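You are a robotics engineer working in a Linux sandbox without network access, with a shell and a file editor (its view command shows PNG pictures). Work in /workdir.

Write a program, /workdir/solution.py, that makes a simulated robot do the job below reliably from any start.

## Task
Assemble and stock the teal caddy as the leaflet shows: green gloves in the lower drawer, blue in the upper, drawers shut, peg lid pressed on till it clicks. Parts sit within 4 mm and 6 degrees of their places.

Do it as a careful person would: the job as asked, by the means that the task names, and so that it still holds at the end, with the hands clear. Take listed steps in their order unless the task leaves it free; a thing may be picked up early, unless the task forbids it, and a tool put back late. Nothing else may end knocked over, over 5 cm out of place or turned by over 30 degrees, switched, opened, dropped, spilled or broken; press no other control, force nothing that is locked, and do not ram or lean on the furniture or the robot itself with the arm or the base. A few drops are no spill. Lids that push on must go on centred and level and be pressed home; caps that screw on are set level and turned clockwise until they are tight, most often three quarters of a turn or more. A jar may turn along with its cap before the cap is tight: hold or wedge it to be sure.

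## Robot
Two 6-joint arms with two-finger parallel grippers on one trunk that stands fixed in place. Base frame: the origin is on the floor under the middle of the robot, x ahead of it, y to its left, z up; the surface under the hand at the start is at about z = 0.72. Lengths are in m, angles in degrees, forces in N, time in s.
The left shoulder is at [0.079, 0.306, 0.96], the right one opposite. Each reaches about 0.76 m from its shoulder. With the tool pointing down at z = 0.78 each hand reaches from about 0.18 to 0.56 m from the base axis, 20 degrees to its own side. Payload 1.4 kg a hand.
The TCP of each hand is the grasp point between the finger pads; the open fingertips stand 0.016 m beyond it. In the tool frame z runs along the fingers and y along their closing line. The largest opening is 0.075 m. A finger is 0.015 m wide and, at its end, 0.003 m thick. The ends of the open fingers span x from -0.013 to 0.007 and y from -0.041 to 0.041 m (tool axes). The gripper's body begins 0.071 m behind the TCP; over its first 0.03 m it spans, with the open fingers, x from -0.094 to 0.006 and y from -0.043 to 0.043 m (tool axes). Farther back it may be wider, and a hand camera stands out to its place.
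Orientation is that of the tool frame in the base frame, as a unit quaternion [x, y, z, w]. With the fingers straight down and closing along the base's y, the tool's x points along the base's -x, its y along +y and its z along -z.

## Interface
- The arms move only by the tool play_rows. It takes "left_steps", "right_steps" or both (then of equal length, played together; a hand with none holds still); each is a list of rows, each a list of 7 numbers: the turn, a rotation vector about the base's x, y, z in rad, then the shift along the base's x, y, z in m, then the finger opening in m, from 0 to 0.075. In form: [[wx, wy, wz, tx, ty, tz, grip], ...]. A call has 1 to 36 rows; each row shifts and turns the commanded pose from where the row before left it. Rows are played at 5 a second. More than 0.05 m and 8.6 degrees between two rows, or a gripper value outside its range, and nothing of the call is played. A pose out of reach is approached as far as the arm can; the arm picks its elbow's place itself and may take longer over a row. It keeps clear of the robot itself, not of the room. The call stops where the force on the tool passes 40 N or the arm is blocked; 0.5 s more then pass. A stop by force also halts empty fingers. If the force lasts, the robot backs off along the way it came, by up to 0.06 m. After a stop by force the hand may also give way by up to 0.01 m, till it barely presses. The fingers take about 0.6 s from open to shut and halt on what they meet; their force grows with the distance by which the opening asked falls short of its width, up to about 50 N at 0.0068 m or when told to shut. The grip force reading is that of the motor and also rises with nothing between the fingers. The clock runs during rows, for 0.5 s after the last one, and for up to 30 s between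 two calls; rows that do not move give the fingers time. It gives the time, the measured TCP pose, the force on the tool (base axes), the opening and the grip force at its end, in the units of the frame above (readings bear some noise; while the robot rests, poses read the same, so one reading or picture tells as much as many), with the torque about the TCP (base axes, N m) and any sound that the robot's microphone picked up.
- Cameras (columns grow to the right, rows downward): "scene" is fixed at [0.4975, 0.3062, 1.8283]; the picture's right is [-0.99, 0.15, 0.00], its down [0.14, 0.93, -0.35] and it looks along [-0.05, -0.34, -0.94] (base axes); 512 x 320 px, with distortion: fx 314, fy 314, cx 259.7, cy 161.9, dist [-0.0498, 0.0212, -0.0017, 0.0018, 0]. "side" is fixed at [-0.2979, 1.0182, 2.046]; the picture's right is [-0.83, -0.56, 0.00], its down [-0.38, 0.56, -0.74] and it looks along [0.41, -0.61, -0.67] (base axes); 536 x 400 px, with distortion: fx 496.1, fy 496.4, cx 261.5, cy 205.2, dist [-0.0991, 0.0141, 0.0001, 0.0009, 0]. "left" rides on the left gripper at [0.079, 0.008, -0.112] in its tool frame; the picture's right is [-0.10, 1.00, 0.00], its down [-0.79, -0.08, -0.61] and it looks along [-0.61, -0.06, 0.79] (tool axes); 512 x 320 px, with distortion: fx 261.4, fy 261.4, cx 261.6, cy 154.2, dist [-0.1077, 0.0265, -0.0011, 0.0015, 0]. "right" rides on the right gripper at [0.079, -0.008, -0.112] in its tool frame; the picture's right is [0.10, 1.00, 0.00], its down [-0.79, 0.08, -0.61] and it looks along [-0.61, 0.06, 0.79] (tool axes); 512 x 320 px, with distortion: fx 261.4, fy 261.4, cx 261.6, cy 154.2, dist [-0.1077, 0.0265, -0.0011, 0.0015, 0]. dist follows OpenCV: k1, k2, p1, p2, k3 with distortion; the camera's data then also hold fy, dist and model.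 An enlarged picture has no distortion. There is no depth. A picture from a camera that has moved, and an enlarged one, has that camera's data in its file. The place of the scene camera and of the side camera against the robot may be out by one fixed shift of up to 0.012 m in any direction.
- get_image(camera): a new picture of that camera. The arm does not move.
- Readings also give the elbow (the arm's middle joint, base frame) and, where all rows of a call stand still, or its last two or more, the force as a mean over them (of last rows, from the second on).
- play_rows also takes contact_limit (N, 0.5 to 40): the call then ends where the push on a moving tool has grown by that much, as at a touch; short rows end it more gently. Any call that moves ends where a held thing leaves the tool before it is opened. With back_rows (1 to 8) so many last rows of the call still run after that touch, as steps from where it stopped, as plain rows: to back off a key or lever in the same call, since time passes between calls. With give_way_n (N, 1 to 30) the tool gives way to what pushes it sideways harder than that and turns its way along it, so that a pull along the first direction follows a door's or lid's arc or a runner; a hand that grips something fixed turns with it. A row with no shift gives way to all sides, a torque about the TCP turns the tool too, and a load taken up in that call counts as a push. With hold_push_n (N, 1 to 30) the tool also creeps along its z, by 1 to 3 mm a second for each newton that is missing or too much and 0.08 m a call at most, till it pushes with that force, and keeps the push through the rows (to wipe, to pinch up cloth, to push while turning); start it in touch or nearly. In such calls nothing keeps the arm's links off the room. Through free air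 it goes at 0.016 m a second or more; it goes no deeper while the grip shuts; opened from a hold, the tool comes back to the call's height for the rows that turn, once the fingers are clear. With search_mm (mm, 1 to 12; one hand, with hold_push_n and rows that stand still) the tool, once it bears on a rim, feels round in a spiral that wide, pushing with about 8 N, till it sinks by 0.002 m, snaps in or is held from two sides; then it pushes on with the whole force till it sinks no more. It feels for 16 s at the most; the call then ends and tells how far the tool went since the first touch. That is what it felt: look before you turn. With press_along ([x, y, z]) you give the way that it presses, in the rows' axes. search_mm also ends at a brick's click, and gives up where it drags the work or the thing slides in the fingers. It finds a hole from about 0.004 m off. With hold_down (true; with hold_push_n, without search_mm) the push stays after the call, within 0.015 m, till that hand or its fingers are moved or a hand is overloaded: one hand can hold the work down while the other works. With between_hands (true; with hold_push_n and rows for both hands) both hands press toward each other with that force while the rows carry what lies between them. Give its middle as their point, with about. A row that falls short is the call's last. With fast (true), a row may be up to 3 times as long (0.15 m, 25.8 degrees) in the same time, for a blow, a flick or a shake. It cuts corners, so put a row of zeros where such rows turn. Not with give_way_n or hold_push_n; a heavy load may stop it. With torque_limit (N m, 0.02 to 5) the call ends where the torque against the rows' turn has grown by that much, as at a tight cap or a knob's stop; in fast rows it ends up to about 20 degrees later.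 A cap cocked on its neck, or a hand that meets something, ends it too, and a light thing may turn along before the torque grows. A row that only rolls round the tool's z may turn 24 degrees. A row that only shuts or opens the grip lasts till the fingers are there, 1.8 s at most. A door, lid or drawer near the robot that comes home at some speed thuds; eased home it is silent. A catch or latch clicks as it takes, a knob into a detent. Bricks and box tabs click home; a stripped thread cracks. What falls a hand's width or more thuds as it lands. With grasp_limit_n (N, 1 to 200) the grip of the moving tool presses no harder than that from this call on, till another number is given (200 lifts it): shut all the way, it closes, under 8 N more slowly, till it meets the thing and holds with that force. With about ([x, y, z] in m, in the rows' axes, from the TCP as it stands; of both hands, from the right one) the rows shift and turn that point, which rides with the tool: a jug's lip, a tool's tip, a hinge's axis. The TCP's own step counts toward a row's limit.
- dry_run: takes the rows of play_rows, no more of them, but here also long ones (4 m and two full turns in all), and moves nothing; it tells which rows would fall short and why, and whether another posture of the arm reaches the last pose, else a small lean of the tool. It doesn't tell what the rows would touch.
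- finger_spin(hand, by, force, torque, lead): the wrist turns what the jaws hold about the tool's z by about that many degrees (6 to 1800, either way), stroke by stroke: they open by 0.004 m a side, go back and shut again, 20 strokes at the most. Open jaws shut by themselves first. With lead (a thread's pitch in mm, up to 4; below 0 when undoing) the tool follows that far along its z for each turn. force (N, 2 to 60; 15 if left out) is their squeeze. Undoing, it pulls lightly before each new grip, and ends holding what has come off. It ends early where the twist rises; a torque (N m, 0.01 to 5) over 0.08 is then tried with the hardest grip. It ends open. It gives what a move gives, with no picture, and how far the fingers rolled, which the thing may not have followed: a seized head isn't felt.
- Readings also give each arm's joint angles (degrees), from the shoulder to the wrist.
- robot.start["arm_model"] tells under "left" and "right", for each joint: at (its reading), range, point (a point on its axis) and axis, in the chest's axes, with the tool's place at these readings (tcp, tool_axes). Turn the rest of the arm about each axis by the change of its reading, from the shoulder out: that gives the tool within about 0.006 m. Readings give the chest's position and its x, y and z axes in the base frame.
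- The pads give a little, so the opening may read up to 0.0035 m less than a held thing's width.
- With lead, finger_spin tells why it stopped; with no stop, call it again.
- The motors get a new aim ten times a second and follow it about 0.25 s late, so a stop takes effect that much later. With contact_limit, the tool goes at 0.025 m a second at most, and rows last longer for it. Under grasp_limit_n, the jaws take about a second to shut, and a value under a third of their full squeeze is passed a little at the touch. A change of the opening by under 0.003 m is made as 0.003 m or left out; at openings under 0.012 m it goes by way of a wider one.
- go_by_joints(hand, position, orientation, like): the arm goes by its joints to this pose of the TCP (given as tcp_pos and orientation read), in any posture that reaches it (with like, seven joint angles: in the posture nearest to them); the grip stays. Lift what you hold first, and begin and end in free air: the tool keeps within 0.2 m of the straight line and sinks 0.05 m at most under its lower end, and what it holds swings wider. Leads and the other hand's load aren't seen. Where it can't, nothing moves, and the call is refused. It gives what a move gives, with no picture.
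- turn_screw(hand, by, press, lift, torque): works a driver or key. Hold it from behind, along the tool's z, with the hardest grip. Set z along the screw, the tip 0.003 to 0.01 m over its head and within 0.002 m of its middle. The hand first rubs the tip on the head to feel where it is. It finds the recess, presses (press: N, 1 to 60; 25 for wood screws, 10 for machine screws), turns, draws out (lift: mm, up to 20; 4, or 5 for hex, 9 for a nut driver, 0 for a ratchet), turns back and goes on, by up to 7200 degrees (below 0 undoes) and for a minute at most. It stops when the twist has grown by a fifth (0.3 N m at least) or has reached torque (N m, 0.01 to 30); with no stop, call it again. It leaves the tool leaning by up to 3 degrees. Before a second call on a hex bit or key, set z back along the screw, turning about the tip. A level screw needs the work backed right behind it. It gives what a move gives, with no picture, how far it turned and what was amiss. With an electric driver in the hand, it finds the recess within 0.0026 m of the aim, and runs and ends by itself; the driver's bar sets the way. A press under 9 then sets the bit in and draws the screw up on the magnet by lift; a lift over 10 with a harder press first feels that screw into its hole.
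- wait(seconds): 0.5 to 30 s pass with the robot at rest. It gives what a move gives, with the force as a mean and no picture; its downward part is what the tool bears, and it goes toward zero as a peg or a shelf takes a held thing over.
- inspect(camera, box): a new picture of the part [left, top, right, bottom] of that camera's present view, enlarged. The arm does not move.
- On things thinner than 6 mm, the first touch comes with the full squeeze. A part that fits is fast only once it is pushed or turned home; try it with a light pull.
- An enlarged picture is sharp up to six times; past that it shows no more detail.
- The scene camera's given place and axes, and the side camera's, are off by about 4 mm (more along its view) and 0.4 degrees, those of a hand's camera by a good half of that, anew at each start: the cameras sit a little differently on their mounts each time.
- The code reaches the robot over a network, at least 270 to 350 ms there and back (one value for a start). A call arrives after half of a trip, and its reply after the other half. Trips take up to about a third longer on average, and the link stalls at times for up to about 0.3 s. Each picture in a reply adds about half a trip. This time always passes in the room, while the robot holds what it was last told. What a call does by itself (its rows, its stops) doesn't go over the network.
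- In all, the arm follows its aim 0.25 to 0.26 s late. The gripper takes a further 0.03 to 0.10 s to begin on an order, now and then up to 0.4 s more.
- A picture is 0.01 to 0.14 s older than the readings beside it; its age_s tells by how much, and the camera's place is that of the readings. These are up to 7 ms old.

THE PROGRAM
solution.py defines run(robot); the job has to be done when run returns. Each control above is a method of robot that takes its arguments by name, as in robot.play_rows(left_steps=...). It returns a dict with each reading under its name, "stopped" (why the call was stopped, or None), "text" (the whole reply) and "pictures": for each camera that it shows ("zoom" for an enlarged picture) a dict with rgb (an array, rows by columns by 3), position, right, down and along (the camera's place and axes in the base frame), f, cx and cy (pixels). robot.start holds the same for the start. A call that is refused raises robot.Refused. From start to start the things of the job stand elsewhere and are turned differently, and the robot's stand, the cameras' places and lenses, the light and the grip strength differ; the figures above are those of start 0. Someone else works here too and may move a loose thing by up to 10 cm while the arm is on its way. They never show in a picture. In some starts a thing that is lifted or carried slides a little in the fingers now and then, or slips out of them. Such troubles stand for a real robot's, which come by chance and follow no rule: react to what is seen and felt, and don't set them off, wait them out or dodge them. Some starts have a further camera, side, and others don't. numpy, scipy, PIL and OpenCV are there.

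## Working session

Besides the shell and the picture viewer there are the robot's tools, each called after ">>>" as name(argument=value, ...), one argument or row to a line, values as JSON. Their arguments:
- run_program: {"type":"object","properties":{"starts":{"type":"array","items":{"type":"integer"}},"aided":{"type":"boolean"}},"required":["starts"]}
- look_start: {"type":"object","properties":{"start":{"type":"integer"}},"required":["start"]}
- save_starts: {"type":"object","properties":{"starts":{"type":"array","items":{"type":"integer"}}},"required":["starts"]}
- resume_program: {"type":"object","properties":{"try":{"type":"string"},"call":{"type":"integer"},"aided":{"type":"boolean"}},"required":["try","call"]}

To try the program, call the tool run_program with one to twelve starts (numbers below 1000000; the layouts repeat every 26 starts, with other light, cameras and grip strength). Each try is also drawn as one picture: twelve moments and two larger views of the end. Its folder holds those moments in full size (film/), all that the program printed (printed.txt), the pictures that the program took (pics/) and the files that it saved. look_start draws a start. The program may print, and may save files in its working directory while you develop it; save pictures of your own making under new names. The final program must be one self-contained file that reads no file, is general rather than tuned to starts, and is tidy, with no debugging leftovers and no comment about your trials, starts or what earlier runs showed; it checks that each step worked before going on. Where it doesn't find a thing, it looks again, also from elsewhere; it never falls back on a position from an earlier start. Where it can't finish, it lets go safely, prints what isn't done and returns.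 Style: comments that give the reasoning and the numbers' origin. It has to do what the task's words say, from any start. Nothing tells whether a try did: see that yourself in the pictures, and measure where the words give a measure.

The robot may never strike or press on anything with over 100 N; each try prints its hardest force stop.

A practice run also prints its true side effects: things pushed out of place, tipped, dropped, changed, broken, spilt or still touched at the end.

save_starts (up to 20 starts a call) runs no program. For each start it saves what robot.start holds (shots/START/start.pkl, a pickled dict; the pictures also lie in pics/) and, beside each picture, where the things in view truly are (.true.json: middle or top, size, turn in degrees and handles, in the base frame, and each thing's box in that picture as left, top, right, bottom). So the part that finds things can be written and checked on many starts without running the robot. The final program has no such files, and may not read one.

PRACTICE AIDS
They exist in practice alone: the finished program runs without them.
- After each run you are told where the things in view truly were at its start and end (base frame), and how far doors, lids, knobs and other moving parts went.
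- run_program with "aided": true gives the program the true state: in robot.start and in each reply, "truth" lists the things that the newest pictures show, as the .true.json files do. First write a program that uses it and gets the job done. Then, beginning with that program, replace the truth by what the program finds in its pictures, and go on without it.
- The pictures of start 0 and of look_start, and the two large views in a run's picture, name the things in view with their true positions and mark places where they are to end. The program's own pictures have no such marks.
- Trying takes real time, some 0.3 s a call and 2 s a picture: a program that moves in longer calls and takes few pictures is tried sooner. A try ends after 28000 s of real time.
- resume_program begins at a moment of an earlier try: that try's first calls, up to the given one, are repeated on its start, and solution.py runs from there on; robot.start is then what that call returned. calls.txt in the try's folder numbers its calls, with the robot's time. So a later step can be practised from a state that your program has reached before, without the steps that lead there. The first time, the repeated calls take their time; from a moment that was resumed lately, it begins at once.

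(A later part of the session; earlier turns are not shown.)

```bash
cd /workdir && cat src/rescue.py
```

```text
# ---------------------------------------------------------------- parts that have fallen over

def misfit(seen, expected):
    """From 0 to 1: how unlike tones are to the expected ones. Shadows darken, and strong colours vary more."""
    change = seen - expected
    light = change[..., 0] / np.where(change[..., 0] < 0, 0.9, 0.4)
    hue = np.linalg.norm(change[..., 1:], axis=-1) / (0.15 + 0.6 * np.linalg.norm(expected[..., 1:], axis=-1))
    return np.minimum(light ** 2 + hue ** 2, 1)


class Evidence:
    """Rays about 3 mm apart through an enlarged picture, with how badly the known scene accounts for each."""

    def __init__(self, picture, thing, scene):
        self.picture, self.thing, self.eye = picture, thing, picture.node.world()[:3, 3]
        self.pitch = 0.003 * picture.f[0] / np.linalg.norm(thing.world()[:3, 3] - self.eye)
        uv = np.dstack(np.meshgrid(*(np.arange(0, n, self.pitch) for n in picture.size)))
        self.shape = uv.shape[:2]
        self.rays, seen = picture.rays(uv.reshape(-1, 2)), tones(picture.at(uv)).reshape(-1, 3)
        depth, colour, normal, which = cast(self.eye, self.rays, scene)
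        expected = tones(shade(colour, normal))
        # The picture's cast, and its brightness where there is no shadow. Each known thing may differ from that a little.
        offset = lambda where: np.percentile((seen - expected)[where], (70, 50, 50), 0).diagonal()
        self.seen = seen = seen - offset(which >= 0)
        offsets = {k: np.clip(offset(which == k), -0.2, 0.2) for k in set(which)}
        expected += np.array([offsets[k] for k in which])
        # The known things may be a ray off. Of the room beyond the tray nothing is known.
        near = [np.roll(expected.reshape(*self.shape, 3), k, (0, 1)).reshape(-1, 3) for k in itertools.product((-1, 0, 1), repeat=2)]
        self.odd = np.where(which < 0, 0.2, misfit(self.seen, np.array(near)).min(0))
        self.depth = depth

    def gain(self, T):
        """How many more rays are accounted for with the thing at pose T."""
        way = apply(T, self.thing.middle) - self.eye
        i = np.flatnonzero(self.rays @ way > math.sqrt(max(way @ way - np.sum((self.thing.high - self.thing.low) ** 2) / 4, 0)))
        depth, colour, normal, which = cast(self.eye, self.rays[i], [Node(T, None, self.thing.solids)])
        shown = (which == 0) & (depth < self.depth[i])
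        return np.sum(self.odd[i[shown]] - misfit(self.seen[i[shown]], tones(shade(colour[shown], normal[shown]))) - 0.05)

    def clues(self, X):
        """For points in space, how much better one of the thing's colours accounts for what is seen there."""
        colours = np.array(list({tuple(s.colour * light) for s in self.thing.solids for light in (0.7, 1)}))
        clues = np.maximum(self.odd - misfit(self.seen, tones(colours)[:, None]).min(0) - 0.1, 0.01)
        uv = self.picture.project(X)
        i = np.ravel_multi_index(np.round(uv / self.pitch).astype(int).T[::-1], self.shape, 'clip')
        hidden = ~self.picture.inside(uv, 0) | (np.linalg.norm(X - self.eye, axis=1) > self.depth[i] + 0.004)
        return np.where(hidden, 0.1, cv2.blur(clues.reshape(self.shape), (3, 3)).ravel()[i])


def fallen_poses(thing, evidences, relief, spots, rng):
    """Tries a thing in random turns through these spots, and breeds the poses that rest on something and suit the pictures."""
    middle, points = pose(None, thing.middle), skin(thing.solids, 0.008) - thing.middle
    aside = np.array([shift(x, y, 0) for x, y in ((4, 0), (-4, 0), (0, 4), (0, -4))])

    def amiss(T):
        """How far the thing is sunk into what is below, or (under 0) afloat. It may lean on a wall."""
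        rises = relief.rise(aside @ T, points, 0)
        return np.clip(0, rises.min(), rises.max())

    def rated(T):
        T = pose(None, (0, 0, amiss(T) * rng.integers(2))) @ T
        return sum(e.gain(T @ inv(middle)) for e in evidences) - 15 * math.log1p((amiss(T) / 0.003) ** 2), T

    pool = [rated(pose(R, spot - R @ rng.choice(points) * 0.8)) for R, spot in zip(Rotation.random(len(spots), rng).as_matrix(), spots)]
    for size in 0.8 ** np.arange(9):
        kept = []
        for gain, T in sorted(pool, key=lambda pair: -pair[0]):
            if len(kept) < max(30 * size, 8) and all(max(apart(T, other)) > 25 * size for _, other in kept):
                kept.append((gain, T))
        pool = kept + [rated(nudged(T, rng.normal(size=6) * size * spreads(12, 18) * rng.uniform(0, 1, 6)))
                       for _, T in kept for _ in range(300 // len(kept))]
    return [T @ inv(middle) for _, T in kept]


def within(solids, points, gap=0.0):
    """Which of the points lie in one of the solids, or within about this gap of it."""
    return np.any([(points @ s.normals.T - s.offsets).max(-1) < gap for s in solids], 0)


def any_pinches(part, count, rng):
    """Random grasps across the pieces of a part, from any side, with their widths. Many won't get a hold."""
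    low, high = np.stack([(s.corners.min(0), s.corners.max(0)) for s in part.solids], 1)[:, rng.integers(len(part.solids), size=count)]
    across = np.eye(3)[rng.integers(3, size=count)] * rng.choice((-1, 1), (count, 1))
    along = np.cross(across, rng.normal(size=(count, 3)))
    along /= np.linalg.norm(along, axis=1)[:, None]
    points = low + (high - low) * np.where(across, 0.5, rng.random((count, 3))) - along * rng.uniform(0, 0.013, (count, 1))
    frames, widths = np.dstack([np.cross(across, along), across, along]), np.abs((high - low) * across).sum(1)
    return [(turn(z=360 * rng.random() * part.round) @ pose(R, p), width) for R, p, width in zip(frames, points, widths) if width < 0.07]


def hold(part, grasp, width):
    """The share of the pads that bears on the part; 0 where something of it stands proud of that."""
    layers = [(x, side * (500 * width + out), z) for out in (-0.7, 1) for side in (-1, 1) for x in (-5, -0.5, 4) for z in np.arange(-8, 13.1, 1.5)]
    inner, outer = within(part.solids, apply(grasp, np.array(layers) / 1000)).reshape(2, 2, -1)
    return inner.all(0).mean() * (not outer.any())


class Rescue(Bench):
    """Finds a part that has tumbled, takes it as it lies, and passes it from hand to hand till it is held the right way."""

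    # How far back along its fingers a hand waits before and after a handover (mm).
    ALOOF = 90

    def peer(self, thing, pictures):
        """An enlarged picture of where a thing is thought to be, from a hand and from another side than these, or None."""
        middle = apply(thing.world(), thing.middle)
        ways = np.array([middle - picture.node.world()[:3, 3] for picture in pictures])
        ways /= np.linalg.norm(ways, axis=1)[:, None]
        options = []
        for arm in self.arms:
            views, merit = self.views(arm, thing, thing.world(), mark=lambda view, way: np.linalg.norm(ways - way, axis=1).min())
            options += [(merit(view), arm, view) for view in views[:1] if not arm.held]
        if not options:
            return None
        _, arm, view = max(options, key=lambda option: option[0])
        self.use(arm)
        self.travel(arm, view)
        self.glance(arm)
        picture = arm.picture(middle + 0.1 * np.array(list(itertools.product((-1, 1), repeat=3))))
        # The picture keeps its place when the hand moves on.
        picture.node = self.belief.add(Node(np.eye(4), arm.camera), spreads(0.1, 0.02))
        self.belief.rehang(picture.node, None)
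        return picture

    def fit_fallen(self, thing, poses, evidences):
        """Of these poses the one whose edges fit the pictures best, as (support, pose). Its faces have to show as well."""
        saved, fits = self.belief.save(), [(0, thing.world())]
        for T in poses:
            self.belief.put(thing, inv(self.tray.world()) @ T, self.tray, spreads(5, 15), pose(None, thing.middle))
            hits = self.belief.register([e.picture for e in evidences], [thing], [self.tray] + self.standing()).get(thing, [])
            T = thing.world()
            self.belief.restore(saved)
            fits.append((support(hits) * (len(hits) > 2 * TELLING and sum(e.gain(T) for e in evidences) > 10), T))
        note('  fallen', thing.kind, *[f'{s:.2f}:{np.round(1000 * apply(T, thing.middle))}/{math.degrees(math.acos(T[2, 2])):.0f}' for s, T in fits[1:]])  #dev
        return max(fits, key=lambda fit: fit[0])

    def locate(self, thing):
        """Finds a thing however it lies, in up to five views. Where it was seen standing, that pose is tried first."""
        standing, last = thing in self.things, thing.world()
        if standing:
            self.lose(thing)
        # What slips lands near the hand, but may roll anywhere.
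        places = np.vstack([self.rng.normal(last[:2, 3], 0.07, (100000, 2)),
                            self.rng.uniform(-1, 1, (100000, 2)) * (0.19, 0.39) + self.tray.world()[:2, 3]])
        places = places[places[:, 0] < self.tray.world()[0, 3] + 0.2]
        points = np.c_[places, TRAY_Z + self.rng.uniform(0, 0.13, len(places))]
        pictures, chances, evidences, best, picture = [], np.ones(len(points)), [], (0, last), self.overview()
        while picture:
            pictures.append(picture)
            evidences.append(Evidence(picture, thing, self.scene()))
            chances *= evidences[-1].clues(points)
            spots = self.rng.choice(points, 1200, p=chances ** 2 / np.sum(chances ** 2))
            crowds = (np.linalg.norm(spots[:, None] - spots, axis=2) < 0.04).sum(1)
            thing.local = last if standing and len(pictures) == 1 else pose(None, spots[crowds.argmax()] - thing.middle)
            checkpoint(self, 'fallen', (thing, pictures, evidences, spots, truths(thing.kind)))  #dev
            if len(pictures) > 1:
                poses = fallen_poses(thing, evidences, self.relief(), spots, self.rng) if len(pictures) > 2 else []
                best = self.fit_fallen(thing, poses + [last] * standing + [best[1]] * bool(best[0]), evidences)
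            picture = len(pictures) < 5 and best[0] < (FAIR if standing and len(pictures) < 3 else 0.8) and self.peer(thing, pictures)
        T = max((best[1] @ S for S in thing.flips), key=lambda T: 2 * T[2, 2] + T[0, 0] + T[1, 0])
        if best[0] < FAIR:
            thing.local = last
            if standing:
                self.adopt(thing, last)
        elif max(apart(T, on_tray(T))) < 3:
            self.adopt(thing, on_tray(T))
        else:
            self.adopt(thing, T, self.tray)
        note('located', thing.kind, best[0], 1000 * apply(thing.world(), thing.middle), 'tilt', math.degrees(math.acos(T[2, 2])), truths(thing.kind))  #dev
        show(self, pictures[1:], 'fallen')  #dev

    def is_open_to(self, arm, part, grasp, opening):
        """Whether the open hand can come along its fingers to this grasp without touching the part."""
        return not any(within(part.solids, apply(grasp @ shift(0, 0, -mm), arm.skin(opening)), 0.0025).any() for mm in (0, 15, 35))

    def picks(self, part, grasps):
        """Those of the grasps by which an arm can take the part where it lies, as (worth, arm, grasp, width), best first."""
        relief, above, picks = self.relief(part), self.relief(), []
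        tools = part.world() @ np.array([grasp for grasp, _ in grasps])
        tips = [apply(tool, [(x, y * (width / 2 + 0.005), 0.0135) for x in (-0.005, 0.005) for y in (-1, 1)]) for tool, (_, width) in zip(tools, grasps)]
        free = relief.rise([pose(None, X) for X in np.vstack(tips)], np.zeros((1, 3)), 0).reshape(-1, 4).max(1) < 0
        for arm in self.arms:
            eases = np.min([arm.ease(T) for T in (tools, tools @ shift(0, 0, -45), shift(0, 0, 60) @ tools)], 0)
            for k in np.flatnonzero(free & (eases > 0.05) & (tools[:, 2, 2] < -0.3))[:2000]:
                grasp, width = grasps[k]
                share = hold(part, grasp, width)
                for opening, most in zip(openings(width), (1, 0.3)) if share > 0.1 else ():
                    way, points = [tools[k] @ shift(0, 0, -mm) for mm in (0, 20, 45)], arm.skin(opening)
                    # The fingertips may come down to the tray, so only the gap to their sides counts.
                    room = np.mean([relief.rise(way, points, gap).max() < gap / 1000 for gap in (0, 2, 4, 7)]) * most
                    if room and above.rise(way[2:], points, 4)[0] < 0 and self.is_open_to(arm, part, grasp, opening):
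                        # A hold at the very tips is made sure of by coming down on what is below.
                        picks.append((worth(eases[k], room, min(2 * share, 1)) - 3 * np.linalg.norm(grasp[:3, 3] - part.middle),
                                      arm, grasp @ shift(0, 0, 2 * (share < 0.3)), width))
                        break
        return sorted(picks, key=lambda pick: -pick[0])

    def stations(self, arm):
        """Poses over the near part of the tray in which the hand can easily offer a part."""
        places = self.rng.uniform((-0.2, -0.12, 0.16), (-0.05, 0.12, 0.3), (8000, 3)) + self.tray.world()[:3, 3] * (1, 0, 1)
        tools = np.array([pose(R, p) for R, p in zip(Rotation.random(len(places), self.rng).as_matrix(), places)])
        return tools[np.minimum(arm.ease(tools), arm.ease(tools @ shift(0, 0, -self.ALOOF))) > 0.5]

    def meeting(self, part, giver, stations, grasp, width, other, other_width):
        """One of the giver's stations at which the second hand can take the part by the other grasp, or None."""
        taker, across, relief = self.partner(giver), inv(grasp) @ other, None
        hand, points = giver.solids(openings(width)[0]), taker.skin(openings(other_width)[0])
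        if any(within(hand, apply(T, points), 0.006).any() for mm in (0, 25, 50) for T in (across @ shift(0, 0, -mm), shift(0, 0, mm) @ across)):
            return None
        takers = stations @ across
        eases = np.minimum(taker.ease(takers), taker.ease(takers @ shift(0, 0, -self.ALOOF)))
        # The arms' errors are known best, and the cameras have the tray behind them, where the hands point down.
        for k in [k for k in np.argsort(0.3 * (stations + takers)[:, 2, 2] - eases) if eases[k] > 0.4][:6]:
            relief = relief or self.relief(part)
            load = np.c_[apply(stations[k] @ inv(grasp), part.corners()), np.full(len(part.corners()), 0.01)]
            pair = (giver, stations[k]), (taker, takers[k])
            if relief.rise([np.eye(4)], load[:, :3], 14)[0] < 0 and all(self.has_way(*a, *b, load, relief) for a, b in (pair, pair[::-1])):
                return stations[k]
        return None

    def has_way(self, arm, tool, other, other_tool, load, relief):
        """Whether an arm gets to this pose and back to its rest, while the other one holds the load at that pose."""
        aloof, balls = tool @ shift(0, 0, -self.ALOOF), other.balls(other_tool)
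        return (relief.rise([tool, aloof], arm.skin(Arm.OPEN), 14).max() < 0 and gap_between(arm.balls(tool)[:9], balls) > self.berth
                and all(gap_between(arm.balls(T), np.vstack([balls, load])) > 0.005 for T in arm.arc(aloof, arm.rest)[::4]))

    def hand_over(self, giver, station, grasp, width):
        taker, part = self.partner(giver), giver.held
        self.use(giver)
        self.travel(giver, station)
        self.look(giver, part)
        self.watcher, taker.grip = giver, openings(width)[0]
        self.travel(taker, part.world() @ grasp @ shift(0, 0, -self.ALOOF))
        try:
            self.look(taker, part)
            self.pick(taker, part, grasp, width, True)
            # Should it have to be put back, it is laid down as this hand holds it.
            tool = pose(aim(0, 25)[:3, :3], apply(giver.source, part.middle))
            taker.source = shift(0, 0, 1000 * self.relief().rise([tool], self.body(taker), 2)[0]) @ tool @ part.local
        finally:
            free = taker if giver.held else giver
            free.set_grip(openings(width if free is taker else giver.width)[0])
            self.go(free, free.tool.world() @ shift(0, 0, -self.ALOOF), pace=8)
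            self.use(self.partner(free))

    def regrasp(self, part, finals):
        """Makes the next move toward one of these grasps (for each arm: grasp and width): a pick or a handover."""
        stations = {arm: self.stations(arm) for arm in self.arms}
        if part.is_held():
            picks = [(0, arm, inv(part.local), arm.width) for arm in self.arms if arm.held is part]
        else:
            picks = self.picks(part, any_pinches(part, 40000, self.rng))
            direct = [pick for arm in self.arms if finals[arm] for pick in self.picks(part, finals[arm]) if pick[1] is arm]
            picks = [pick for pick in picks[:30] if pick[0] > picks[0][0] - 0.4]
            note('picks', *[f'{p[0]:.2f}{p[1].hand[0]}{1000 * p[3]:.0f}' for p in picks], 'direct', *[f'{p[0]:.2f}' for p in direct[:5]])  #dev
            if direct and direct[0][0] > max([pick[0] - 0.6 for pick in picks], default=NO_PLAN):
                return self.take_up(part, *direct[0][1:])

        if not picks:
            raise Trouble(f'neither hand can take the {part.kind} as it lies')

        def passing(giver, grasp, width, others):
            return next(((T, *other) for other in others for T in [self.meeting(part, giver, stations[giver], grasp, width, *other)]
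                         if T is not None), None)

        targets = finals
        for relay in range(5):
            if relay:
                # Where no pick leads to a final grasp, the other hand takes the part anyhow and gives it back.
                firm = [pinch for pinch in any_pinches(part, 1500, self.rng) if hold(part, *pinch) > 0.45
                        and self.is_open_to(self.arms[0], part, pinch[0], openings(pinch[1])[0])][:80]
                targets = {arm: [pinch for pinch in firm if passing(arm, *pinch, finals[self.partner(arm)][:15])] for arm in self.arms}
            for _, arm, grasp, width in picks:
                way = passing(arm, grasp, width, targets[self.partner(arm)])
                if way:
                    note('regrasp', arm.hand, 'relay', relay, grasp[:3, 3] * 1000, width * 1000, 'then', way[1][:3, 3] * 1000, way[2] * 1000, 'at', way[0][:3, 3] * 1000, way[0][:3, 2], (way[0] @ inv(grasp) @ way[1])[:3, 2])  #dev
                    return self.hand_over(arm, *way) if part.is_held() else self.take_up(part, arm, grasp, width)
        raise Trouble(f'the hands find no way to turn the {part.kind} between them')

    def take_up(self, part, arm, grasp, width):
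        self.use(arm)
        self.pick(arm, part, grasp, width, True)
        self.go(arm, shift(0, 0, 60) @ arm.tool.world(), pace=5)
        self.look(arm, part)
```

```bash
cd /workdir && cat src/bench.py
```

```text
# ---------------------------------------------------------------- finding things and handling them

class Trouble(Exception):
    """Something did not go as planned; another attempt may mend it."""


class Thing(Node):
    def __init__(self, kind):
        super().__init__(np.eye(4), None, SHAPES[kind], 0.003 if kind == 'tray' else 0.0005)
        self.kind, self.holder = kind, None
        self.low, self.high = self.corners().min(0), self.corners().max(0)
        self.middle, self.round = (self.low + self.high) / 2, YAWS.get(kind) == [0]
        # The turns that leave it as it is, whether it has a top or not.
        halves = [turn()] + [turn(*axis) for axis in 180 * np.eye(3) if kind in (*PLATES, 'green', 'blue', 'red', 'tape', 'purple')]
        self.flips = [pose(None, self.middle) @ S @ pose(None, -self.middle) for S in halves]

    def slack(self, mm=30, degrees=20):
        """Doubt about a thing: one on the tray stays level and at its height, and a round one has no turn to tell."""
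        rise, tilt = (0.15, 0.07) if self.parent is None else (mm, degrees)
        return spreads([mm, mm, rise], [tilt, tilt, 0.01 if self.round else degrees])

    def skin(self):
        return skin(self.solids, 0.004)

    def is_held(self):
        return not (self.parent is None or isinstance(self.parent, Thing))


def mosaic(tiles):
    """One picture from enlarged parts of the same view."""
    f = tiles[0]['f']
    spans = [(np.array([[0, 0], t['rgb'].shape[1::-1]]) - (t['cx'], t['cy'])) * f / t['f'] for t in tiles]
    low, high = np.min(spans, (0, 1)), np.max(spans, (0, 1))
    rgb = np.zeros(np.r_[(high - low)[::-1], 3].astype(int), np.uint8)
    for tile, span in zip(tiles, spans):
        M = np.c_[np.eye(2) * f / tile['f'], span[0] - low]
        cv2.warpAffine(np.asarray(tile['rgb'], np.uint8), M, rgb.shape[1::-1], rgb, cv2.INTER_LINEAR, cv2.BORDER_TRANSPARENT)
    return dict(rgb=rgb, f=f, cx=-low[0], cy=-low[1])


def grid(T, x, y, step=4):
    """Places up to x and y mm from the middle of T."""
    return apply(T, np.array(np.meshgrid(np.arange(-x, x, step), np.arange(-y, y, step), [0])).reshape(3, -1).T / 1000)


def on_tray(T):
    return pose(None, (*T[:2, 3], TRAY_Z)) @ turn(z=heading(T))


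# What lies on the tray, coloured and large things first, with the turns (degrees) in which each looks different.
YAWS = dict(caddy=range(0, 360, 4), green=range(-90, 90, 9), blue=range(-90, 90, 9), red=range(-90, 90, 10),
            tape=[0], pink=[0], yellow=[0], purple=[0], brown=[0],
            drawer=range(-90, 90, 6), lid=range(-90, 90, 6), long=range(-88, 90, 4), short=range(-90, 90, 9))
COUNTS, PLATES = dict(drawer=2, short=3), ('long', 'short')
# Right sightings are 0.6 to 0.9 alike. Many an edge resembles a divider seen from above, so these have to be closer.
ALIKE, CLOSER = 0.48, 0.22
# The arms keep this far apart, for the steering that isn't planned; a stop by the robot widens it.
BERTH = 0.035


class Bench:
    """The tray with what stands on it, and the two arms that work there."""

    def __init__(self, robot):
        self.robot, self.belief = robot, Belief()
        self.overhead = self.belief.add(Node(camera_pose(robot.start['pictures']['scene'])), spreads(8, 0.4))
        self.arms = [Arm(robot, self.belief, hand) for hand in ('left', 'right')]
        self.tray = self.new('tray')
        self.tray.local = pose(None, (0.55, 0, TRAY_Z))
        self.things, self.missing = [], [self.new(kind) for kind in YAWS for _ in range(COUNTS.get(kind, 1))]
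        self.caddy = self.missing[0]
        self.watcher, self.berth, self.rng = None, BERTH, np.random.default_rng(0)

    def new(self, kind):
        thing = Thing(kind)
        return self.belief.add(thing, thing.slack())

    def partner(self, arm):
        return self.arms[arm is self.arms[0]]

    def scene(self):
        return [self.tray] + self.things + [arm.tool for arm in self.arms]

    def standing(self):
        return [t for t in self.things if not t.is_held()]

    def loose(self):
        """What stands on the tray itself."""
        return [t for t in self.things if t.parent is None and t.kind in YAWS]

    def relief(self, *without):
        return Relief([self.tray] + [t for t in self.standing() if t not in without and t.parent not in without], self.tray)

    # ---- looking from above

    def sightings(self, picture, thing):
        """Where on the free part of the tray a thing might stand, each turned to fit best."""
        places, stances = self.vacant(grid(self.tray.world(), 185, 385)), [turn(z=yaw) for yaw in YAWS[thing.kind]]
        poses = candidates(picture, thing, [self.tray] + [t for t in self.things if t.parent is thing], places, stances)
        found = []
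        # Only its small handle tells a drawer's front from its back.
        for T in poses + [T @ turn(z=180) for T in poses if thing.kind == 'drawer']:
            best = Sighting(picture, thing, T, self.scene())
            for degrees in (3, -3, 1.2, -1.2) * (not thing.round):
                while best.likeness > ALIKE / 2:
                    other = Sighting(picture, thing, turned(best.pose, degrees), self.scene())
                    if other.strength <= best.strength:
                        break
                    best = other
            found.append(best)
        return found

    def adopt(self, thing, T, parent=None):
        """The camera's error is nearly the same for a thing and for the tray under it. One that isn't standing hangs on the tray."""
        thing.parent = parent
        self.belief.put(thing, inv(self.tray.world()) @ T, self.tray, thing.slack(3, 1.5))
        self.belief.rehang(thing, parent)
        self.missing.remove(thing)
        self.things.append(thing)
        if thing.kind in PLATES and thing.holder is None:
            holder = thing.holder = self.new(thing.kind + '_holder')
            self.belief.put(holder, np.eye(4), thing, spreads([1, 0.3, 0.1], 0.3))
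            self.belief.rehang(holder, None)
            self.things.append(holder)

    def vacant(self, places):
        """Those of the places on which nothing stands."""
        for t in self.loose():
            X = apply(inv(t.world()), places)
            places = places[~((X > t.low - 0.008) & (X < t.high + 0.008))[:, :2].all(1)]
        return places

    def may_stand(self, thing, T):
        """A thing needs a vacant place, and a divider one of the holders, once these are known."""
        holders = [t.world() for t in self.things if t.kind == thing.kind + '_holder']
        return len(self.vacant(T[None, :3, 3])) and (thing.holder is None or any(abs(apply(inv(H), T[:3, 3])[1]) < 0.006 for H in holders))

    def find_tray(self):
        self.use()
        for _ in range(3):
            self.view = Picture(self.robot.get_image(camera='scene')['pictures']['scene'], self.overhead)
            saved, fits = self.belief.save(), []
            for T in candidates(self.view, self.tray, [], grid(pose(None, (0.55, 0, TRAY_Z)), 200, 300), [turn(z=yaw) for yaw in range(-30, 31, 2)]):
                self.belief.put(self.tray, T, None, self.tray.slack())
                fits.append((support(self.belief.fit([self.view], [self.tray], self.scene(), (6, 4, 3))[self.tray]), self.belief.save()))
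                self.belief.restore(saved)
            score, state = max(fits, key=lambda fit: fit[0], default=(0, None))
            if score > SEEN:
                return self.belief.restore(state)
        raise Trouble('the parts tray is not seen')

    def overview(self):
        """The tray from the scene camera, in tiles enlarged three times: about a pixel a millimetre."""
        self.use()
        uv = self.view.project(apply(self.tray.world(), list(itertools.product((-0.2, 0.2), (-0.4, 0.4), (0, 0.1)))))
        low, high, size = np.maximum(uv.min(0), 0), np.minimum(uv.max(0), self.view.size), self.view.size // 3
        corners = [np.linspace(min(a, b - s), b - s, math.ceil((b - a) / (0.93 * s))) for a, b, s in zip(low, high, size)]
        boxes = [np.r_[corner, corner + size].astype(int).tolist() for corner in itertools.product(*corners)]
        picture = Picture(mosaic([self.robot.inspect(camera='scene', box=b)['pictures']['zoom'] for b in boxes]), self.overhead)
        picture.detail = detail(picture.rgb)
        return picture

    def lose(self, thing):
        self.belief.rehang(thing, None)
        self.things.remove(thing)
        self.missing.append(thing)

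    def survey(self, least=ALIKE):
        """Checks that everything is where it is believed to be, and searches the tray for what is not."""
        picture = self.overview()
        self.belief.register([picture], [self.tray], self.scene())
        doubtful = []
        for sighting in [Sighting(picture, thing, thing.world(), self.scene()) for thing in self.loose()]:
            if sighting.likeness > least + CLOSER * (sighting.thing is not self.caddy) and apart(sighting.pose, sighting.thing.world())[0] < 7:
                sighting.claim()
            else:
                note('lost', sighting.thing.kind, sighting.likeness, apart(sighting.pose, sighting.thing.world())[0])  #dev
                self.lose(sighting.thing)
                doubtful.append(sighting)
        # A drawer's wall looks like a divider, so large things come first, and the sighting that explains the most.
        for kinds in set(YAWS) - set(PLATES), YAWS, YAWS:
            found = [s for thing in {t.kind: t for t in self.missing if t.kind in kinds}.values() for s in self.sightings(picture, thing)]
            found += [s for s in doubtful if s.thing.kind in kinds]
            while found:
                best = max(found, key=Sighting.weigh)
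                found.remove(best)
                thing = next((t for t in self.missing if t.kind == best.thing.kind), None)
                if thing and best.likeness > least + CLOSER * (thing.kind in PLATES) and self.may_stand(thing, best.pose):
                    self.adopt(thing, best.pose)
                    best.claim()
                    note('found', thing.kind, best.likeness, thing.world()[:2, 3] * 1000, heading(best.pose))  #dev
                elif best.likeness > 0.25:  #dev
                    note('left', best.thing.kind, best.likeness, best.strength)  #dev
        show(self, picture, 'survey')  #dev

    # ---- looking with a hand's camera

    def glance(self, arm, *wanted):
        """Fits the fingers, then what stands, then what is held. The wanted things may have moved a little."""
        belief, arms, pictures, scene, held = self.belief, [arm], [arm.picture()], self.scene(), arm.held
        hits = belief.register(pictures, [arm.tool], scene)
        if self.watcher not in (None, arm) and wanted and wanted[0].parent:
            part = wanted[0]
            arms.append(self.watcher)
            pictures.append(self.watcher.picture(apply(part.world(), list(itertools.product(
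                *zip(part.low - (0.03, 0.03, 0.05), part.high + (0.03, 0.03, 0.015)))))))
        free = [t for t in wanted if t is not held]
        for thing in free:
            belief.loosen(thing, thing.slack(1.5, 1))
        # At a handover the two hands see each other and the part between them.
        offered = [t for t in free if t.is_held()]
        hits.update(belief.register(pictures, self.standing() + offered + [a.tool for a in arms if offered], scene))
        for thing in dict.fromkeys(free + [t for t in self.loose() if support(hits.get(t, [])) < 0.25]):
            belief.reconsider(hits, [(thing, thing.slack(8, 5))], pictures, [thing], scene)
        belief.reconsider(hits, [(a.joints, a.DOUBT / 2) for a in arms], pictures, self.standing(), scene)
        # A divider that is held by its faces shows only its edge to that hand's camera.
        if held and (len(pictures) > 1 or held.kind not in PLATES or arm.width > 0.01):
            # The pads fix a held thing across their faces; along them it may have slid or swung.
            belief.loosen(held, spreads([3, 0.1, 3], [0.1, 5, 0.1]), inv(held.local))
            hits.update(belief.register(pictures, [held], scene))
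            belief.reconsider(hits, [(held, spreads([8, 0.5, 8], [1, 10, 1]), inv(held.local))], pictures, [held], scene)
        show(self, pictures, arm.hand, hits)  #dev
        return hits

    def look(self, arm, *wanted):
        """A glance that raises Trouble if a wanted thing isn't where it should show, or another is clearly gone."""
        for thing, hits in self.glance(arm, *wanted).items():
            # What is held is also felt, and a bystander is fitted less closely, so these get by with less.
            allowance = 0.15 if thing is arm.held else 0 if thing in wanted else 0.2 if thing in self.loose() else 1
            if len(hits) >= TELLING * (1 if thing in wanted else 2) and support(hits) < self.belief.bar - allowance:
                raise Trouble(f'the {thing.kind} is not where it was')

    def views(self, arm, part, T, hiding=(), mark=lambda view, way: 1):
        """Poses of the hand from which its camera shows the part at pose T, best first, and the function that rates them."""
        scene = [Node(T, None, part.solids), *hiding] + [t for t in self.standing() if t is not part]
        points = apply(T, np.random.default_rng(0).permutation(part.skin())[:100])

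        def merit(view):
            eye = apply(view, arm.mount[:3, 3])
            distances = np.linalg.norm(points - eye, axis=1)
            rays = (points - eye) / distances[:, None]
            return min(np.mean(cast(eye, rays, scene)[3] == 0), mark(view, rays.mean(0))) - 0.5 * (distances.mean() - 0.34)

        # At a tilt of 68 degrees less its elevation the camera has the part in view below the fingers.
        views = np.array([pose(None, points.mean(0)) @ turn(z=azimuth) @ turn(y=elevation) @ shift(-distance, 0, 0) @ turn(y=-elevation)
                          @ aim(0, 68 - elevation) @ pose(None, -arm.mount[:3, 3]) for azimuth in range(-90, 91, 10)
                          for elevation in (24, 30, 36, 44, 52, 62) for distance in (340, 400, 460, 530)])
        views = views[arm.ease(views) > 0.3]
        return sorted(views[self.relief().rise(views, self.body(arm), 14) < -0.02], key=merit, reverse=True), merit

    def watch(self, worker, part, T, tools):
        """A hand's camera can't tell a held part's depth, so the other hand is set to see it from the side, near pose T.

        It keeps off the worker's way through these poses of its tool.
        """
        arm = self.partner(worker)
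        way = [T for a, b in zip([worker.tool.world()] + tools, tools[:2]) for T in self.route(worker, a, b)[::4]]
        balls = np.vstack([worker.balls(tool) for tool in way + tools])

        def mark(view, way):
            # A view 30 degrees off the worker's own is good enough.
            return 2 * abs(way @ tools[-1][:3, 1]) if gap_between(arm.balls(view), balls) > self.berth else -1

        views, merit = self.views(arm, part, T, [Node(tools[-1], None, worker.solids(0.01))], mark)
        if not views or merit(views[0]) < 0.05:
            note('NO WATCHER')  #dev
            return self.use(worker)
        if self.watcher is not arm or merit(arm.tool.world()) < merit(views[0]) - 0.15:
            self.use(arm)
            self.travel(arm, views[0])
            self.look(arm)
        self.watcher = arm
        note('watch', merit(arm.tool.world()), merit(views[0]), arm.tool.world()[:3, 3] * 1000)  #dev

    def calibrate(self, arm):
        """A few looks at the tray from well above it teach the belief the arm's errors."""
        self.use(arm)
        for x, y, z, azimuth, tilt in (-110, 180, 230, 0, 5), (-90, 130, 200, -35, 20), (-60, 200, 190, 20, 30), (-110, 90, 190, 0, 12):
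            spot = pose(None, self.tray.world()[:3, 3]) @ shift(x, arm.side * y, z)
            views = [shift(-back, 0, 0) @ spot @ aim(arm.side * azimuth, tilt + back / 4) for back in range(0, 121, 20)]
            with contextlib.suppress(Trouble):
                self.travel(arm, views[np.argmax(np.minimum(arm.ease(views), 0.7))])
            self.look(arm)

    # ---- moving

    def use(self, *arms):
        """Arms that aren't needed go to their rest."""
        for arm in self.arms:
            if arm not in arms and not arm.parked:
                self.travel(arm, arm.rest)
                arm.parked, self.watcher = True, None

    def body(self, arm):
        """Points all over the hand and what it holds, in the tool's frame."""
        points = arm.skin(max(arm.grip, arm.opening))
        return np.vstack([points, apply(arm.held.local, arm.held.skin())]) if arm.held else points

    def route(self, arm, start, goal):
        """Poses that pass over everything, along the arc that the joints describe or, where that is better, inside it."""
        relief, body, arc, routes = self.relief(), self.body(arm), arm.arc(start, goal), []
        for gap, inward in itertools.product((14, 7), (0, 25, 50, 90)):
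            poses = [shift(-inward * math.sin(a), 0, 0) @ T for a, T in zip(np.linspace(0, math.pi, len(arc)), arc)]
            rises = np.maximum(relief.rise(poses, body, gap) + 0.008, 0)
            rises = np.max([rises, np.r_[rises[1:], 0], np.r_[0, rises[:-1]]], 0)
            rises = np.minimum(np.maximum.accumulate(rises), np.maximum.accumulate(rises[::-1])[::-1])
            poses = [shift(0, 0, 1000 * rise) @ T for rise, T in zip(rises, poses)]
            # The smaller gap is only for where the arm can't rise high enough for the larger one.
            routes.append((rises.max() + inward / 4000 + 0.15 * (gap < 14) + 2 * max(0.05 - arm.ease(poses).min(), 0), poses))
        return min(routes, key=lambda route: route[0])[1]

    def travel(self, arm, goal):
        """Up, across and down."""
        if arm.adrift:
            arm.move(shift(0, 0, 25) @ arm.tool.world(), pace=6)
        start = arm.tool.world()
        poses = self.route(arm, start, goal)
        note('  route top', 1000 * max(T[2, 3] for T in poses), 'ease', arm.ease(poses).min())  #dev
        # Each corner is named twice, so that the lagging arm doesn't cut it.
        up, down = line(start, poses[0], 14), line(poses[-1], goal, 12)
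        self.go(arm, *up, *poses[:-1:3], poses[-1], poses[-1], *down, pace=34)

    def go(self, arm, *goals, **options):
        if max(apart(arm.tool.world(), T)[0] for T in goals) > 0.3 or len(goals) > 1:
            stopped = arm.move(*goals, **options)
            if stopped:
                self.berth += 0.02 * ('other arm' in stopped)
                raise Trouble(f'the {arm.hand} arm was stopped: {stopped}')

    def seize(self, arm, part, grasp, width, axial=False):
        """Comes to a part in steps, from above or along the fingers, looks at each, and shuts the fingers on it."""
        def before(mm):
            return part.world() @ grasp @ shift(0, 0, -mm) if axial else shift(0, 0, mm) @ part.world() @ grasp

        relief = self.relief(*[part] * axial)
        arm.grip = max(openings(width), key=lambda opening: min(relief.room(before(4 * axial)[None], arm.skin(opening))[0], 0.3))
        self.travel(arm, before(45))
        self.look(arm, part)
        arm.settle(before(40), 10)
        self.go(arm, before(22), pace=7)
        self.look(arm, part)
        arm.settle(before(20), 6)
        self.go(arm, before(0), pace=5)
        arm.settle(before(0), 1.8)
        arm.set_grip(0, grasp_limit_n=SQUEEZE.get(part.kind, 200))
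        arm.width = width
        if not arm.is_holding():
            raise Trouble(f'the fingers shut to {1000 * arm.opening:.1f} mm on the {part.kind}')

    def pick(self, arm, part, grasp, width, axial=False):
        self.seize(arm, part, grasp, width, axial)
        # The pads centre and square the part; along their faces it lies as the hand happened to meet it.
        grasp = nudged(grasp, twist_between(part.world() @ grasp, arm.tool.world()) * (1, 0, 1, 0, 1, 0))
        if axial:
            # Of the ways to name its ends, that one is kept in which the grasp is nearest to a usual one.
            usual = np.array([G for G, _, _ in GRASPS[part.kind]])
            grasp = min((S @ grasp for S in part.flips), key=lambda G: np.abs((G - usual) * (1, 1, 1, 20)).sum((1, 2)).min())
        self.belief.put(part, inv(grasp), arm.tool, spreads([2, 0.3, 2], [0.5, 2, 0.5]), grasp)
        arm.source = part.world()

    def let_go(self, arm, parent):
        part = arm.held
        self.belief.rehang(part, parent)
        self.belief.loosen(part, spreads(1.5, 1.5))
        arm.release()

    def set_down(self, arm, place):
        part = arm.held
        self.use(arm)
        self.travel(arm, shift(0, 0, 25) @ place @ inv(part.local))
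        self.glance(arm, part)
        self.go(arm, place @ inv(part.local), pace=3, learn=0)
        self.let_go(arm, None)
        self.belief.put(part, on_tray(part.world()), None, part.slack(4, 3))
        self.go(arm, shift(0, 0, 35) @ arm.tool.world(), pace=6)

    def slide(self, place):
        """Pulls the caddy over the tray by its middle wall. It is turned at that end of the way where it is to stand askew."""
        caddy = self.caddy
        square, askew = sorted((caddy.world(), place), key=lambda T: abs(heading(T)))
        legs = [pose(square[:3, :3], askew[:3, 3]), place]
        _, _, grasp, width, arm = max(((*Choice(arm, caddy, self.relief()).best([legs], [0], self.relief(caddy)), arm)
                                       for arm in self.arms if not arm.held), key=lambda option: option[0])
        if grasp is None:
            raise Trouble('neither arm can slide the caddy')
        note('slide', arm.hand, caddy.world()[:2, 3] * 1000, heading(caddy.world()), 'to', place[:2, 3] * 1000, heading(place), 'at', grasp[0, 3] * 1000, 'tilt', math.degrees(math.acos(-grasp[2, 2])))  #dev
        self.use(arm)
        self.seize(arm, caddy, grasp, width)
        for leg in legs:
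            for _ in range(3):
                mm, degrees = apart(caddy.world(), leg)
                if mm < 3.5 and degrees < 1.2:
                    break
                hold = inv(caddy.world()) @ arm.tool.world()
                arm.haul(leg @ hold)
                moved = arm.tool.world() @ inv(hold)
                self.belief.put(caddy, on_tray(moved), None, caddy.slack(4, 2))
                self.look(arm, caddy)
                note('  caddy', tw(leg, caddy.world()), 'guess', tw(caddy.world(), moved), true_of('caddy'))  #dev
        arm.release()
        self.go(arm, shift(0, 0, 35) @ arm.tool.world(), pace=6)
        self.look(arm, caddy)
        note('slid', tw(place, caddy.world()), true_of('caddy'))  #dev


# Things that may give in a grip are held with this many newtons; all others with the full squeeze.
SQUEEZE = dict(green=20, blue=20, red=20, purple=20, yellow=25, tape=25, pink=30, brown=30)
```

```bash
cd /workdir && sed -n 1,290p src/job.py
```

```text
# ---------------------------------------------------------------- the ways to fit a part

class Fitting:
    """Brings a part to its seat. Offsets are poses of the part in the seat's frame."""

    LEAD = np.eye(4)
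    # How far (mm, degrees) a part may be seen to sit from its seat along and about each axis.
    LEEWAY = [7, 7, 5, 8, 8, 180]

    def __init__(self, bench, step, arm, part, grasp, width, seat, offsets):
        self.bench, self.step, self.arm, self.part, self.grasp, self.width = bench, step, arm, part, grasp, width
        self.seat, self.offsets, self.last = seat, offsets, offsets[-1]

    @staticmethod
    def ways(step):
        """The ways to end the step, each as a cost, a turn of the seat, and the offsets that the hand has to reach."""
        turns = range(0, 360, 10) if YAWS[step.kind] == [0] else (0, 180)
        return [(0.3 * (yaw != 0), turn(z=yaw), [shift(0, 0, 70), np.eye(4)]) for yaw in turns]

    def carry_out(self):
        bench, arm, part = self.bench, self.arm, self.part
        arm.heard = ''
        bench.use(arm, bench.watcher)
        self.watch()
        if not arm.held:
            bench.pick(arm, part, self.grasp, self.width)
        try:
            self.insert()
        except Trouble:
            self.withdraw()
            raise
        bench.let_go(arm, bench.caddy)
        self.leave()
        self.check()

    def watch(self):
        poses = [self.bench.caddy.world() @ self.seat @ T for T in (*self.offsets[:2], self.last)]
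        self.bench.watch(self.arm, self.part, poses[1], [T @ self.grasp for T in [self.part.world()] + poses])

    def tool(self, offset):
        return self.bench.caddy.world() @ self.seat @ offset @ inv(self.part.local)

    def offset(self):
        return inv(self.bench.caddy.world() @ self.seat) @ self.part.world()

    def error(self, offset):
        """The part's shift (mm) and turn (degrees) from this offset, at the end that leads."""
        return twist_between(offset @ self.LEAD, self.offset() @ self.LEAD) * np.repeat([1000, 180 / math.pi], 3)

    def see(self):
        self.bench.look(self.arm, self.part, self.bench.caddy)
        note('  at', self.error(np.eye(4)), 'in hand', tw(np.eye(4), self.part.local @ self.grasp), true_of(self.part))  #dev

    def go(self, *offsets, pace=3, free=False):
        self.bench.go(self.arm, *map(self.tool, offsets), pace=pace, learn=Arm.LAG * free)

    def arrive(self, offset):
        self.bench.travel(self.arm, self.tool(offset))
        self.see()

    def steer(self, offset, within):
        """Goes to an offset in free air and looks, till the part is within these errors of it."""
        for _ in range(4):
            if (np.abs(self.error(offset)) < within).all():
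                break
            self.go(offset, pace=4, free=True)
            self.see()

    def clear_height(self):
        """How far over its seat the part is above all that stands round it (mm)."""
        seat = self.bench.caddy.world() @ self.seat
        return 1000 * self.bench.relief().rise([seat], self.part.skin(), 7)[0]

    def insert(self):
        """The part is first steered above the bin's walls, which are 62 mm high, and looked at again on its way down.

        It is let go 2 mm over the floor: as a floor takes its weight, the soft wrist swings it forward by up to 5 mm.
        """
        last = max(1000 * self.last[2, 3], 2)
        top = max(self.clear_height(), last + 5, 67 - 1000 * self.seat[2, 3])
        self.arrive(shift(0, 0, top + 20))
        for height, within in [(top, 2)] + [(h, 3) for h in (50, 14) if last + 8 < h < top - 8] + [(last, 1.5)]:
            self.steer(shift(0, 0, height), [within, within, 2 * within, 2, 2, 180])
            if self.error(shift(0, 0, height))[2] > 6:
                raise Trouble('the part rests on something above its place')

    def withdraw(self):
        """Frees the part, so that the hand can rise with it."""

    def leave(self):
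        self.bench.go(self.arm, shift(0, 0, 35) @ self.arm.tool.world(), pace=6)

    def is_seen(self):
        """Looks for the part at its seat; where it is hidden or seems amiss, also from two better places."""
        bench, arm, part, views, hits, amiss = self.bench, self.arm, self.part, None, [], []
        for k in 0, 6, None:
            bench.belief.put(part, self.seat, bench.caddy, spreads(1, 1))
            # Deep in the bin few edges show, so views that tell too little are taken together.
            hits = np.r_[hits if len(hits) < TELLING else [], bench.glance(arm, part, bench.caddy).get(part, [])]
            note('check', self.step.name, self.error(np.eye(4)), f'{support(hits):.2f}/{len(hits)}', true_of(part))  #dev
            if (len(hits) >= TELLING or k is None) and support(hits) > bench.belief.bar + 0.05:
                if self.sits_right():
                    return True
                amiss += [part.local] * bool(views)
            if k is not None:
                bench.use(arm)
                views = views or bench.views(arm, part, bench.caddy.world() @ self.seat)[0]
                bench.travel(arm, views[k % len(views)])
        bench.belief.put(part, (amiss + [self.seat])[0], bench.caddy, spreads(1.5, 1.5))
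        return bool(amiss)

    def sits_right(self):
        return (np.abs(self.error(np.eye(4))) < self.LEEWAY).all()

    def check(self):
        """A part that isn't seen is searched for on the tray next; one that sits badly is taken up again."""
        if not self.is_seen():
            self.bench.lose(self.part)
            raise Trouble('the part is not seen in its place')
        if not self.sits_right():
            raise Trouble('the part does not sit right')


class Gloves(Fitting):
    """The hand is wider than the tower, so it lets the bundle go as low as it gets. Anywhere on the drawer's floor will do."""

    LEEWAY = [20, 20, 10, 15, 15, 180]

    @staticmethod
    def ways(step):
        return [(0.1 * (yaw != 0) + h / 30, turn(z=yaw), [shift(0, 0, 110 - 1000 * step.seat[2, 3]), shift(0, 0, h)])
                for yaw in (0, 180) for h in range(0, 73, 4)]

    def watch(self):
        self.bench.use(self.arm)


class Plate(Fitting):
    """A divider has 1 mm of play each way. Its far corner goes in first and finds the far wall by touch."""

    LEEWAY = [3.5, 3, 3, 6, 4, 4]

    @staticmethod
    def ways(step):
        """At full stretch the long one is leant toward the robot, set as deep as its play allows, and left to slide down."""
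        near, _, ribs = step.heights
        leans = [(0, 0)] + [(4, ribs - 14), (7, ribs - 8)] * (step.kind == 'long')
        return [(0.3 * (lean > 0) + lean / 15, np.eye(4), [shift(x, 0, z) @ turn(x=-lean) for x, z in ((-8, near + 20), (0, ribs), (0, last))])
                for lean, last in leans]

    def at(self, along, across, height, pitch=0.0):
        half = 1000 * self.part.high[0]
        return shift(along - half, across, height) @ pose(self.last[:3, :3]) @ turn(y=pitch) @ shift(half, 0, 0)

    def feet(self):
        """The two lower corners in the seat's frame (mm)."""
        return 1000 * apply(self.offset(), [(self.part.low[0], 0, 0), (self.part.high[0], 0, 0)])

    def sink(self, height, pitch, below):
        """Goes down to this height; while the plate stays on a wall or rib, rubs it round till it drops in."""
        self.go(self.at(1, 0, height, pitch), pace=2.5)
        for radius in 1.5, 2.5, 3.5, None:
            self.see()
            if self.feet()[:, 2].max() < below:
                return np.abs(self.feet()[:, 1]).max() < 3
            if radius:
                note('  rub', radius)  #dev
                turns = np.arange(17) * math.pi / 4
                self.go(*[self.at(0.5 + 0.6 * radius * math.sin(a / 2), radius * math.sin(a), height, pitch) for a in turns], pace=5)
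        return False

    def insert(self):
        near, far, ribs = self.step.heights
        last = 1000 * self.last[2, 3]
        # The far corner has to be 4 mm under the far wall's top while the near one is 4 mm over the near wall's.
        pitch = max(1.5, math.degrees((near + 8 - far) / (2000 * self.part.high[0])))
        self.arrive(self.at(-9, 0, near + 20))
        for _ in range(3):
            self.steer(self.at(-5, 0, near + 4, pitch), [2.5, 1, 2.5, 1, 1, 0.8])
            self.go(self.at(1.5, 0, near + 3, pitch), self.at(1.5, 0, near - 2, min(pitch, 3)), pace=2)
            if self.sink(ribs - 8, 0.5, ribs - 4) and self.sink(last - 2.5, 0, last + 3.5):
                return
            self.go(self.at(0, 0, near + 6), pace=4)
        raise Trouble('the divider does not go into its slots')

    def withdraw(self):
        near = self.step.heights[0]
        if self.arm.is_holding() and self.feet()[:, 2].min() < near + 10 and np.abs(self.error(np.eye(4))[:2]).max() < 15:
            self.go(self.at(0, 0, near + 6), self.at(-9, 0, near + 20), pace=4)


class Drawer(Fitting):
    """A drawer has 2 mm of play to each side, and the lower one 2.5 mm in height: too little to aim at.

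    So it comes askew and its right corner goes in first, clear of wall and rail. Then floor and wall guide it.
    """

    LEAD, LEEWAY = shift(73, 0, 0), [3, 3.5, 3, 4, 4, 4]
    # This far out the middle of its nose is at the tower's mouth. Askew by so many degrees, its corner is 6.5 mm farther on.
    MOUTH, SKEW = -147, 8
    # The part of the tray that it sweeps, in the caddy's frame.
    LANE = Solid([(x, y, z) for x, y in ((-75, 25), (-75, 136), (-232, 114), (-232, 5)) for z in (0, 3)], WHITE)

    @classmethod
    def at(cls, x, y, height, skew=0.0, pitch=0.0):
        return shift(x, y, height) @ cls.LEAD @ turn(z=skew) @ turn(y=pitch) @ inv(cls.LEAD)

    @classmethod
    def ways(cls, step):
        return [(0, np.eye(4), [cls.at(cls.MOUTH + x, y, height, cls.SKEW, 1.5) for x, y, height in ((-16, 10, 30), (-12, 10, 3), (1, -4, 0))]
                 + [np.eye(4)])]

    def is_in(self):
        """The deeper it is in, the less an error across the tower can mean that it has missed."""
        depth, y, z = self.error(np.eye(4))[:3] - (self.MOUTH, 0, 0)
        return depth > 9 and abs(y) < 5 + depth / 10 and abs(z) < 7 + depth / 10

    def enter(self):
        """The soft arm is led 3 mm past the floor and 6 mm past the wall, which takes about half a newton."""
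        lift, rest = self.step.heights
        skewed = lambda x, y, height, pitch=1.5: self.at(self.MOUTH + x, y, height, self.SKEW, pitch)
        self.arrive(skewed(-18, 10, lift + 20, 4))
        for _ in range(3):
            self.steer(skewed(-12, 10, lift), [3, 2.5, 3, 1, 1.5, 1.5])
            self.go(skewed(1.5, 10, lift), pace=3, free=True)
            self.see()
            if self.error(skewed(0, 10, lift))[0] < -2:
                self.go(skewed(3, 10, lift), pace=3)
            self.go(skewed(2, 10, rest), skewed(2, -8, rest), self.at(self.MOUTH + 14, -8, rest, self.SKEW - 3, 1),
                    self.at(self.MOUTH + 30, -2, 0, 0, 0.5), pace=2.5)
            self.see()
            if self.is_in():
                return
            self.go(skewed(-14, 0, lift), pace=4)
        raise Trouble('the drawer does not go into the tower')

    def insert(self):
        if not self.is_in():
            self.enter()
        for x in -60, -10, 1, 2.5:
            if self.error(np.eye(4))[0] < min(x, -1.2):
                self.go(self.at(x, 0, 0.6), pace=5)
                self.see()

    def withdraw(self):
        if self.arm.is_holding() and self.MOUTH - 10 < self.error(np.eye(4))[0] and abs(self.error(np.eye(4))[1:3]).max() < 15:
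            self.go(self.at(self.MOUTH - 14, 0, 0.8), pace=5)

    def leave(self):
        back = self.bench.caddy.world()[:3, :3] @ (-15, 0, 25)
        self.bench.go(self.arm, shift(*back) @ self.arm.tool.world(), pace=5)


class Lid(Fitting):
    @staticmethod
    def ways(step):
        return [(0.3 * (yaw != 0), turn(z=yaw), [shift(0, 0, 50), shift(0, 0, 10), np.eye(4)]) for yaw in (0, 180)]

    def insert(self):
        """Its plug has half a millimetre of play. While that stays on the rim, 4.5 mm high, it is drawn across its place."""
        self.arrive(shift(0, 0, 30))
        for force in 17, 20, 23:
            self.steer(shift(0, 0, 10), [1.2, 1.2, 3, 0.8, 0.8, 0.7])
            self.go(shift(0, 0, -3), pace=2)
            for _ in range(3):
                self.see()
                x, y, z = self.error(np.eye(4))[:3]
                if z < 3.2 and math.hypot(x, y) < 2:
                    break
                self.go(*[shift(-0.7 * x + a, -0.7 * y + b, 0) for a, b in ((0, 0), (2, 2), (-2, 2), (-2, -2), (2, -2))], shift(0, 0, -3), pace=2)
            self.arm.press(np.array([0, 0, -force]))
            if 'snap' in self.arm.heard:
                return
        raise Trouble('the lid does not click')

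    def check(self):
        """The click tells more than a picture, and a lid that has clicked must not be pulled at."""
        if 'snap' in self.arm.heard:
            return self.bench.belief.put(self.part, self.seat, self.bench.caddy, spreads(0.5, 0.3))
        super().check()
        raise Trouble('the lid has not clicked')


# ---------------------------------------------------------------- the leaflet

class Step:
    def __init__(self, name, kind, seat, fitting=Fitting, heights=()):
        self.name, self.kind, self.seat, self.fitting, self.heights = name, kind, seat, fitting, heights
```

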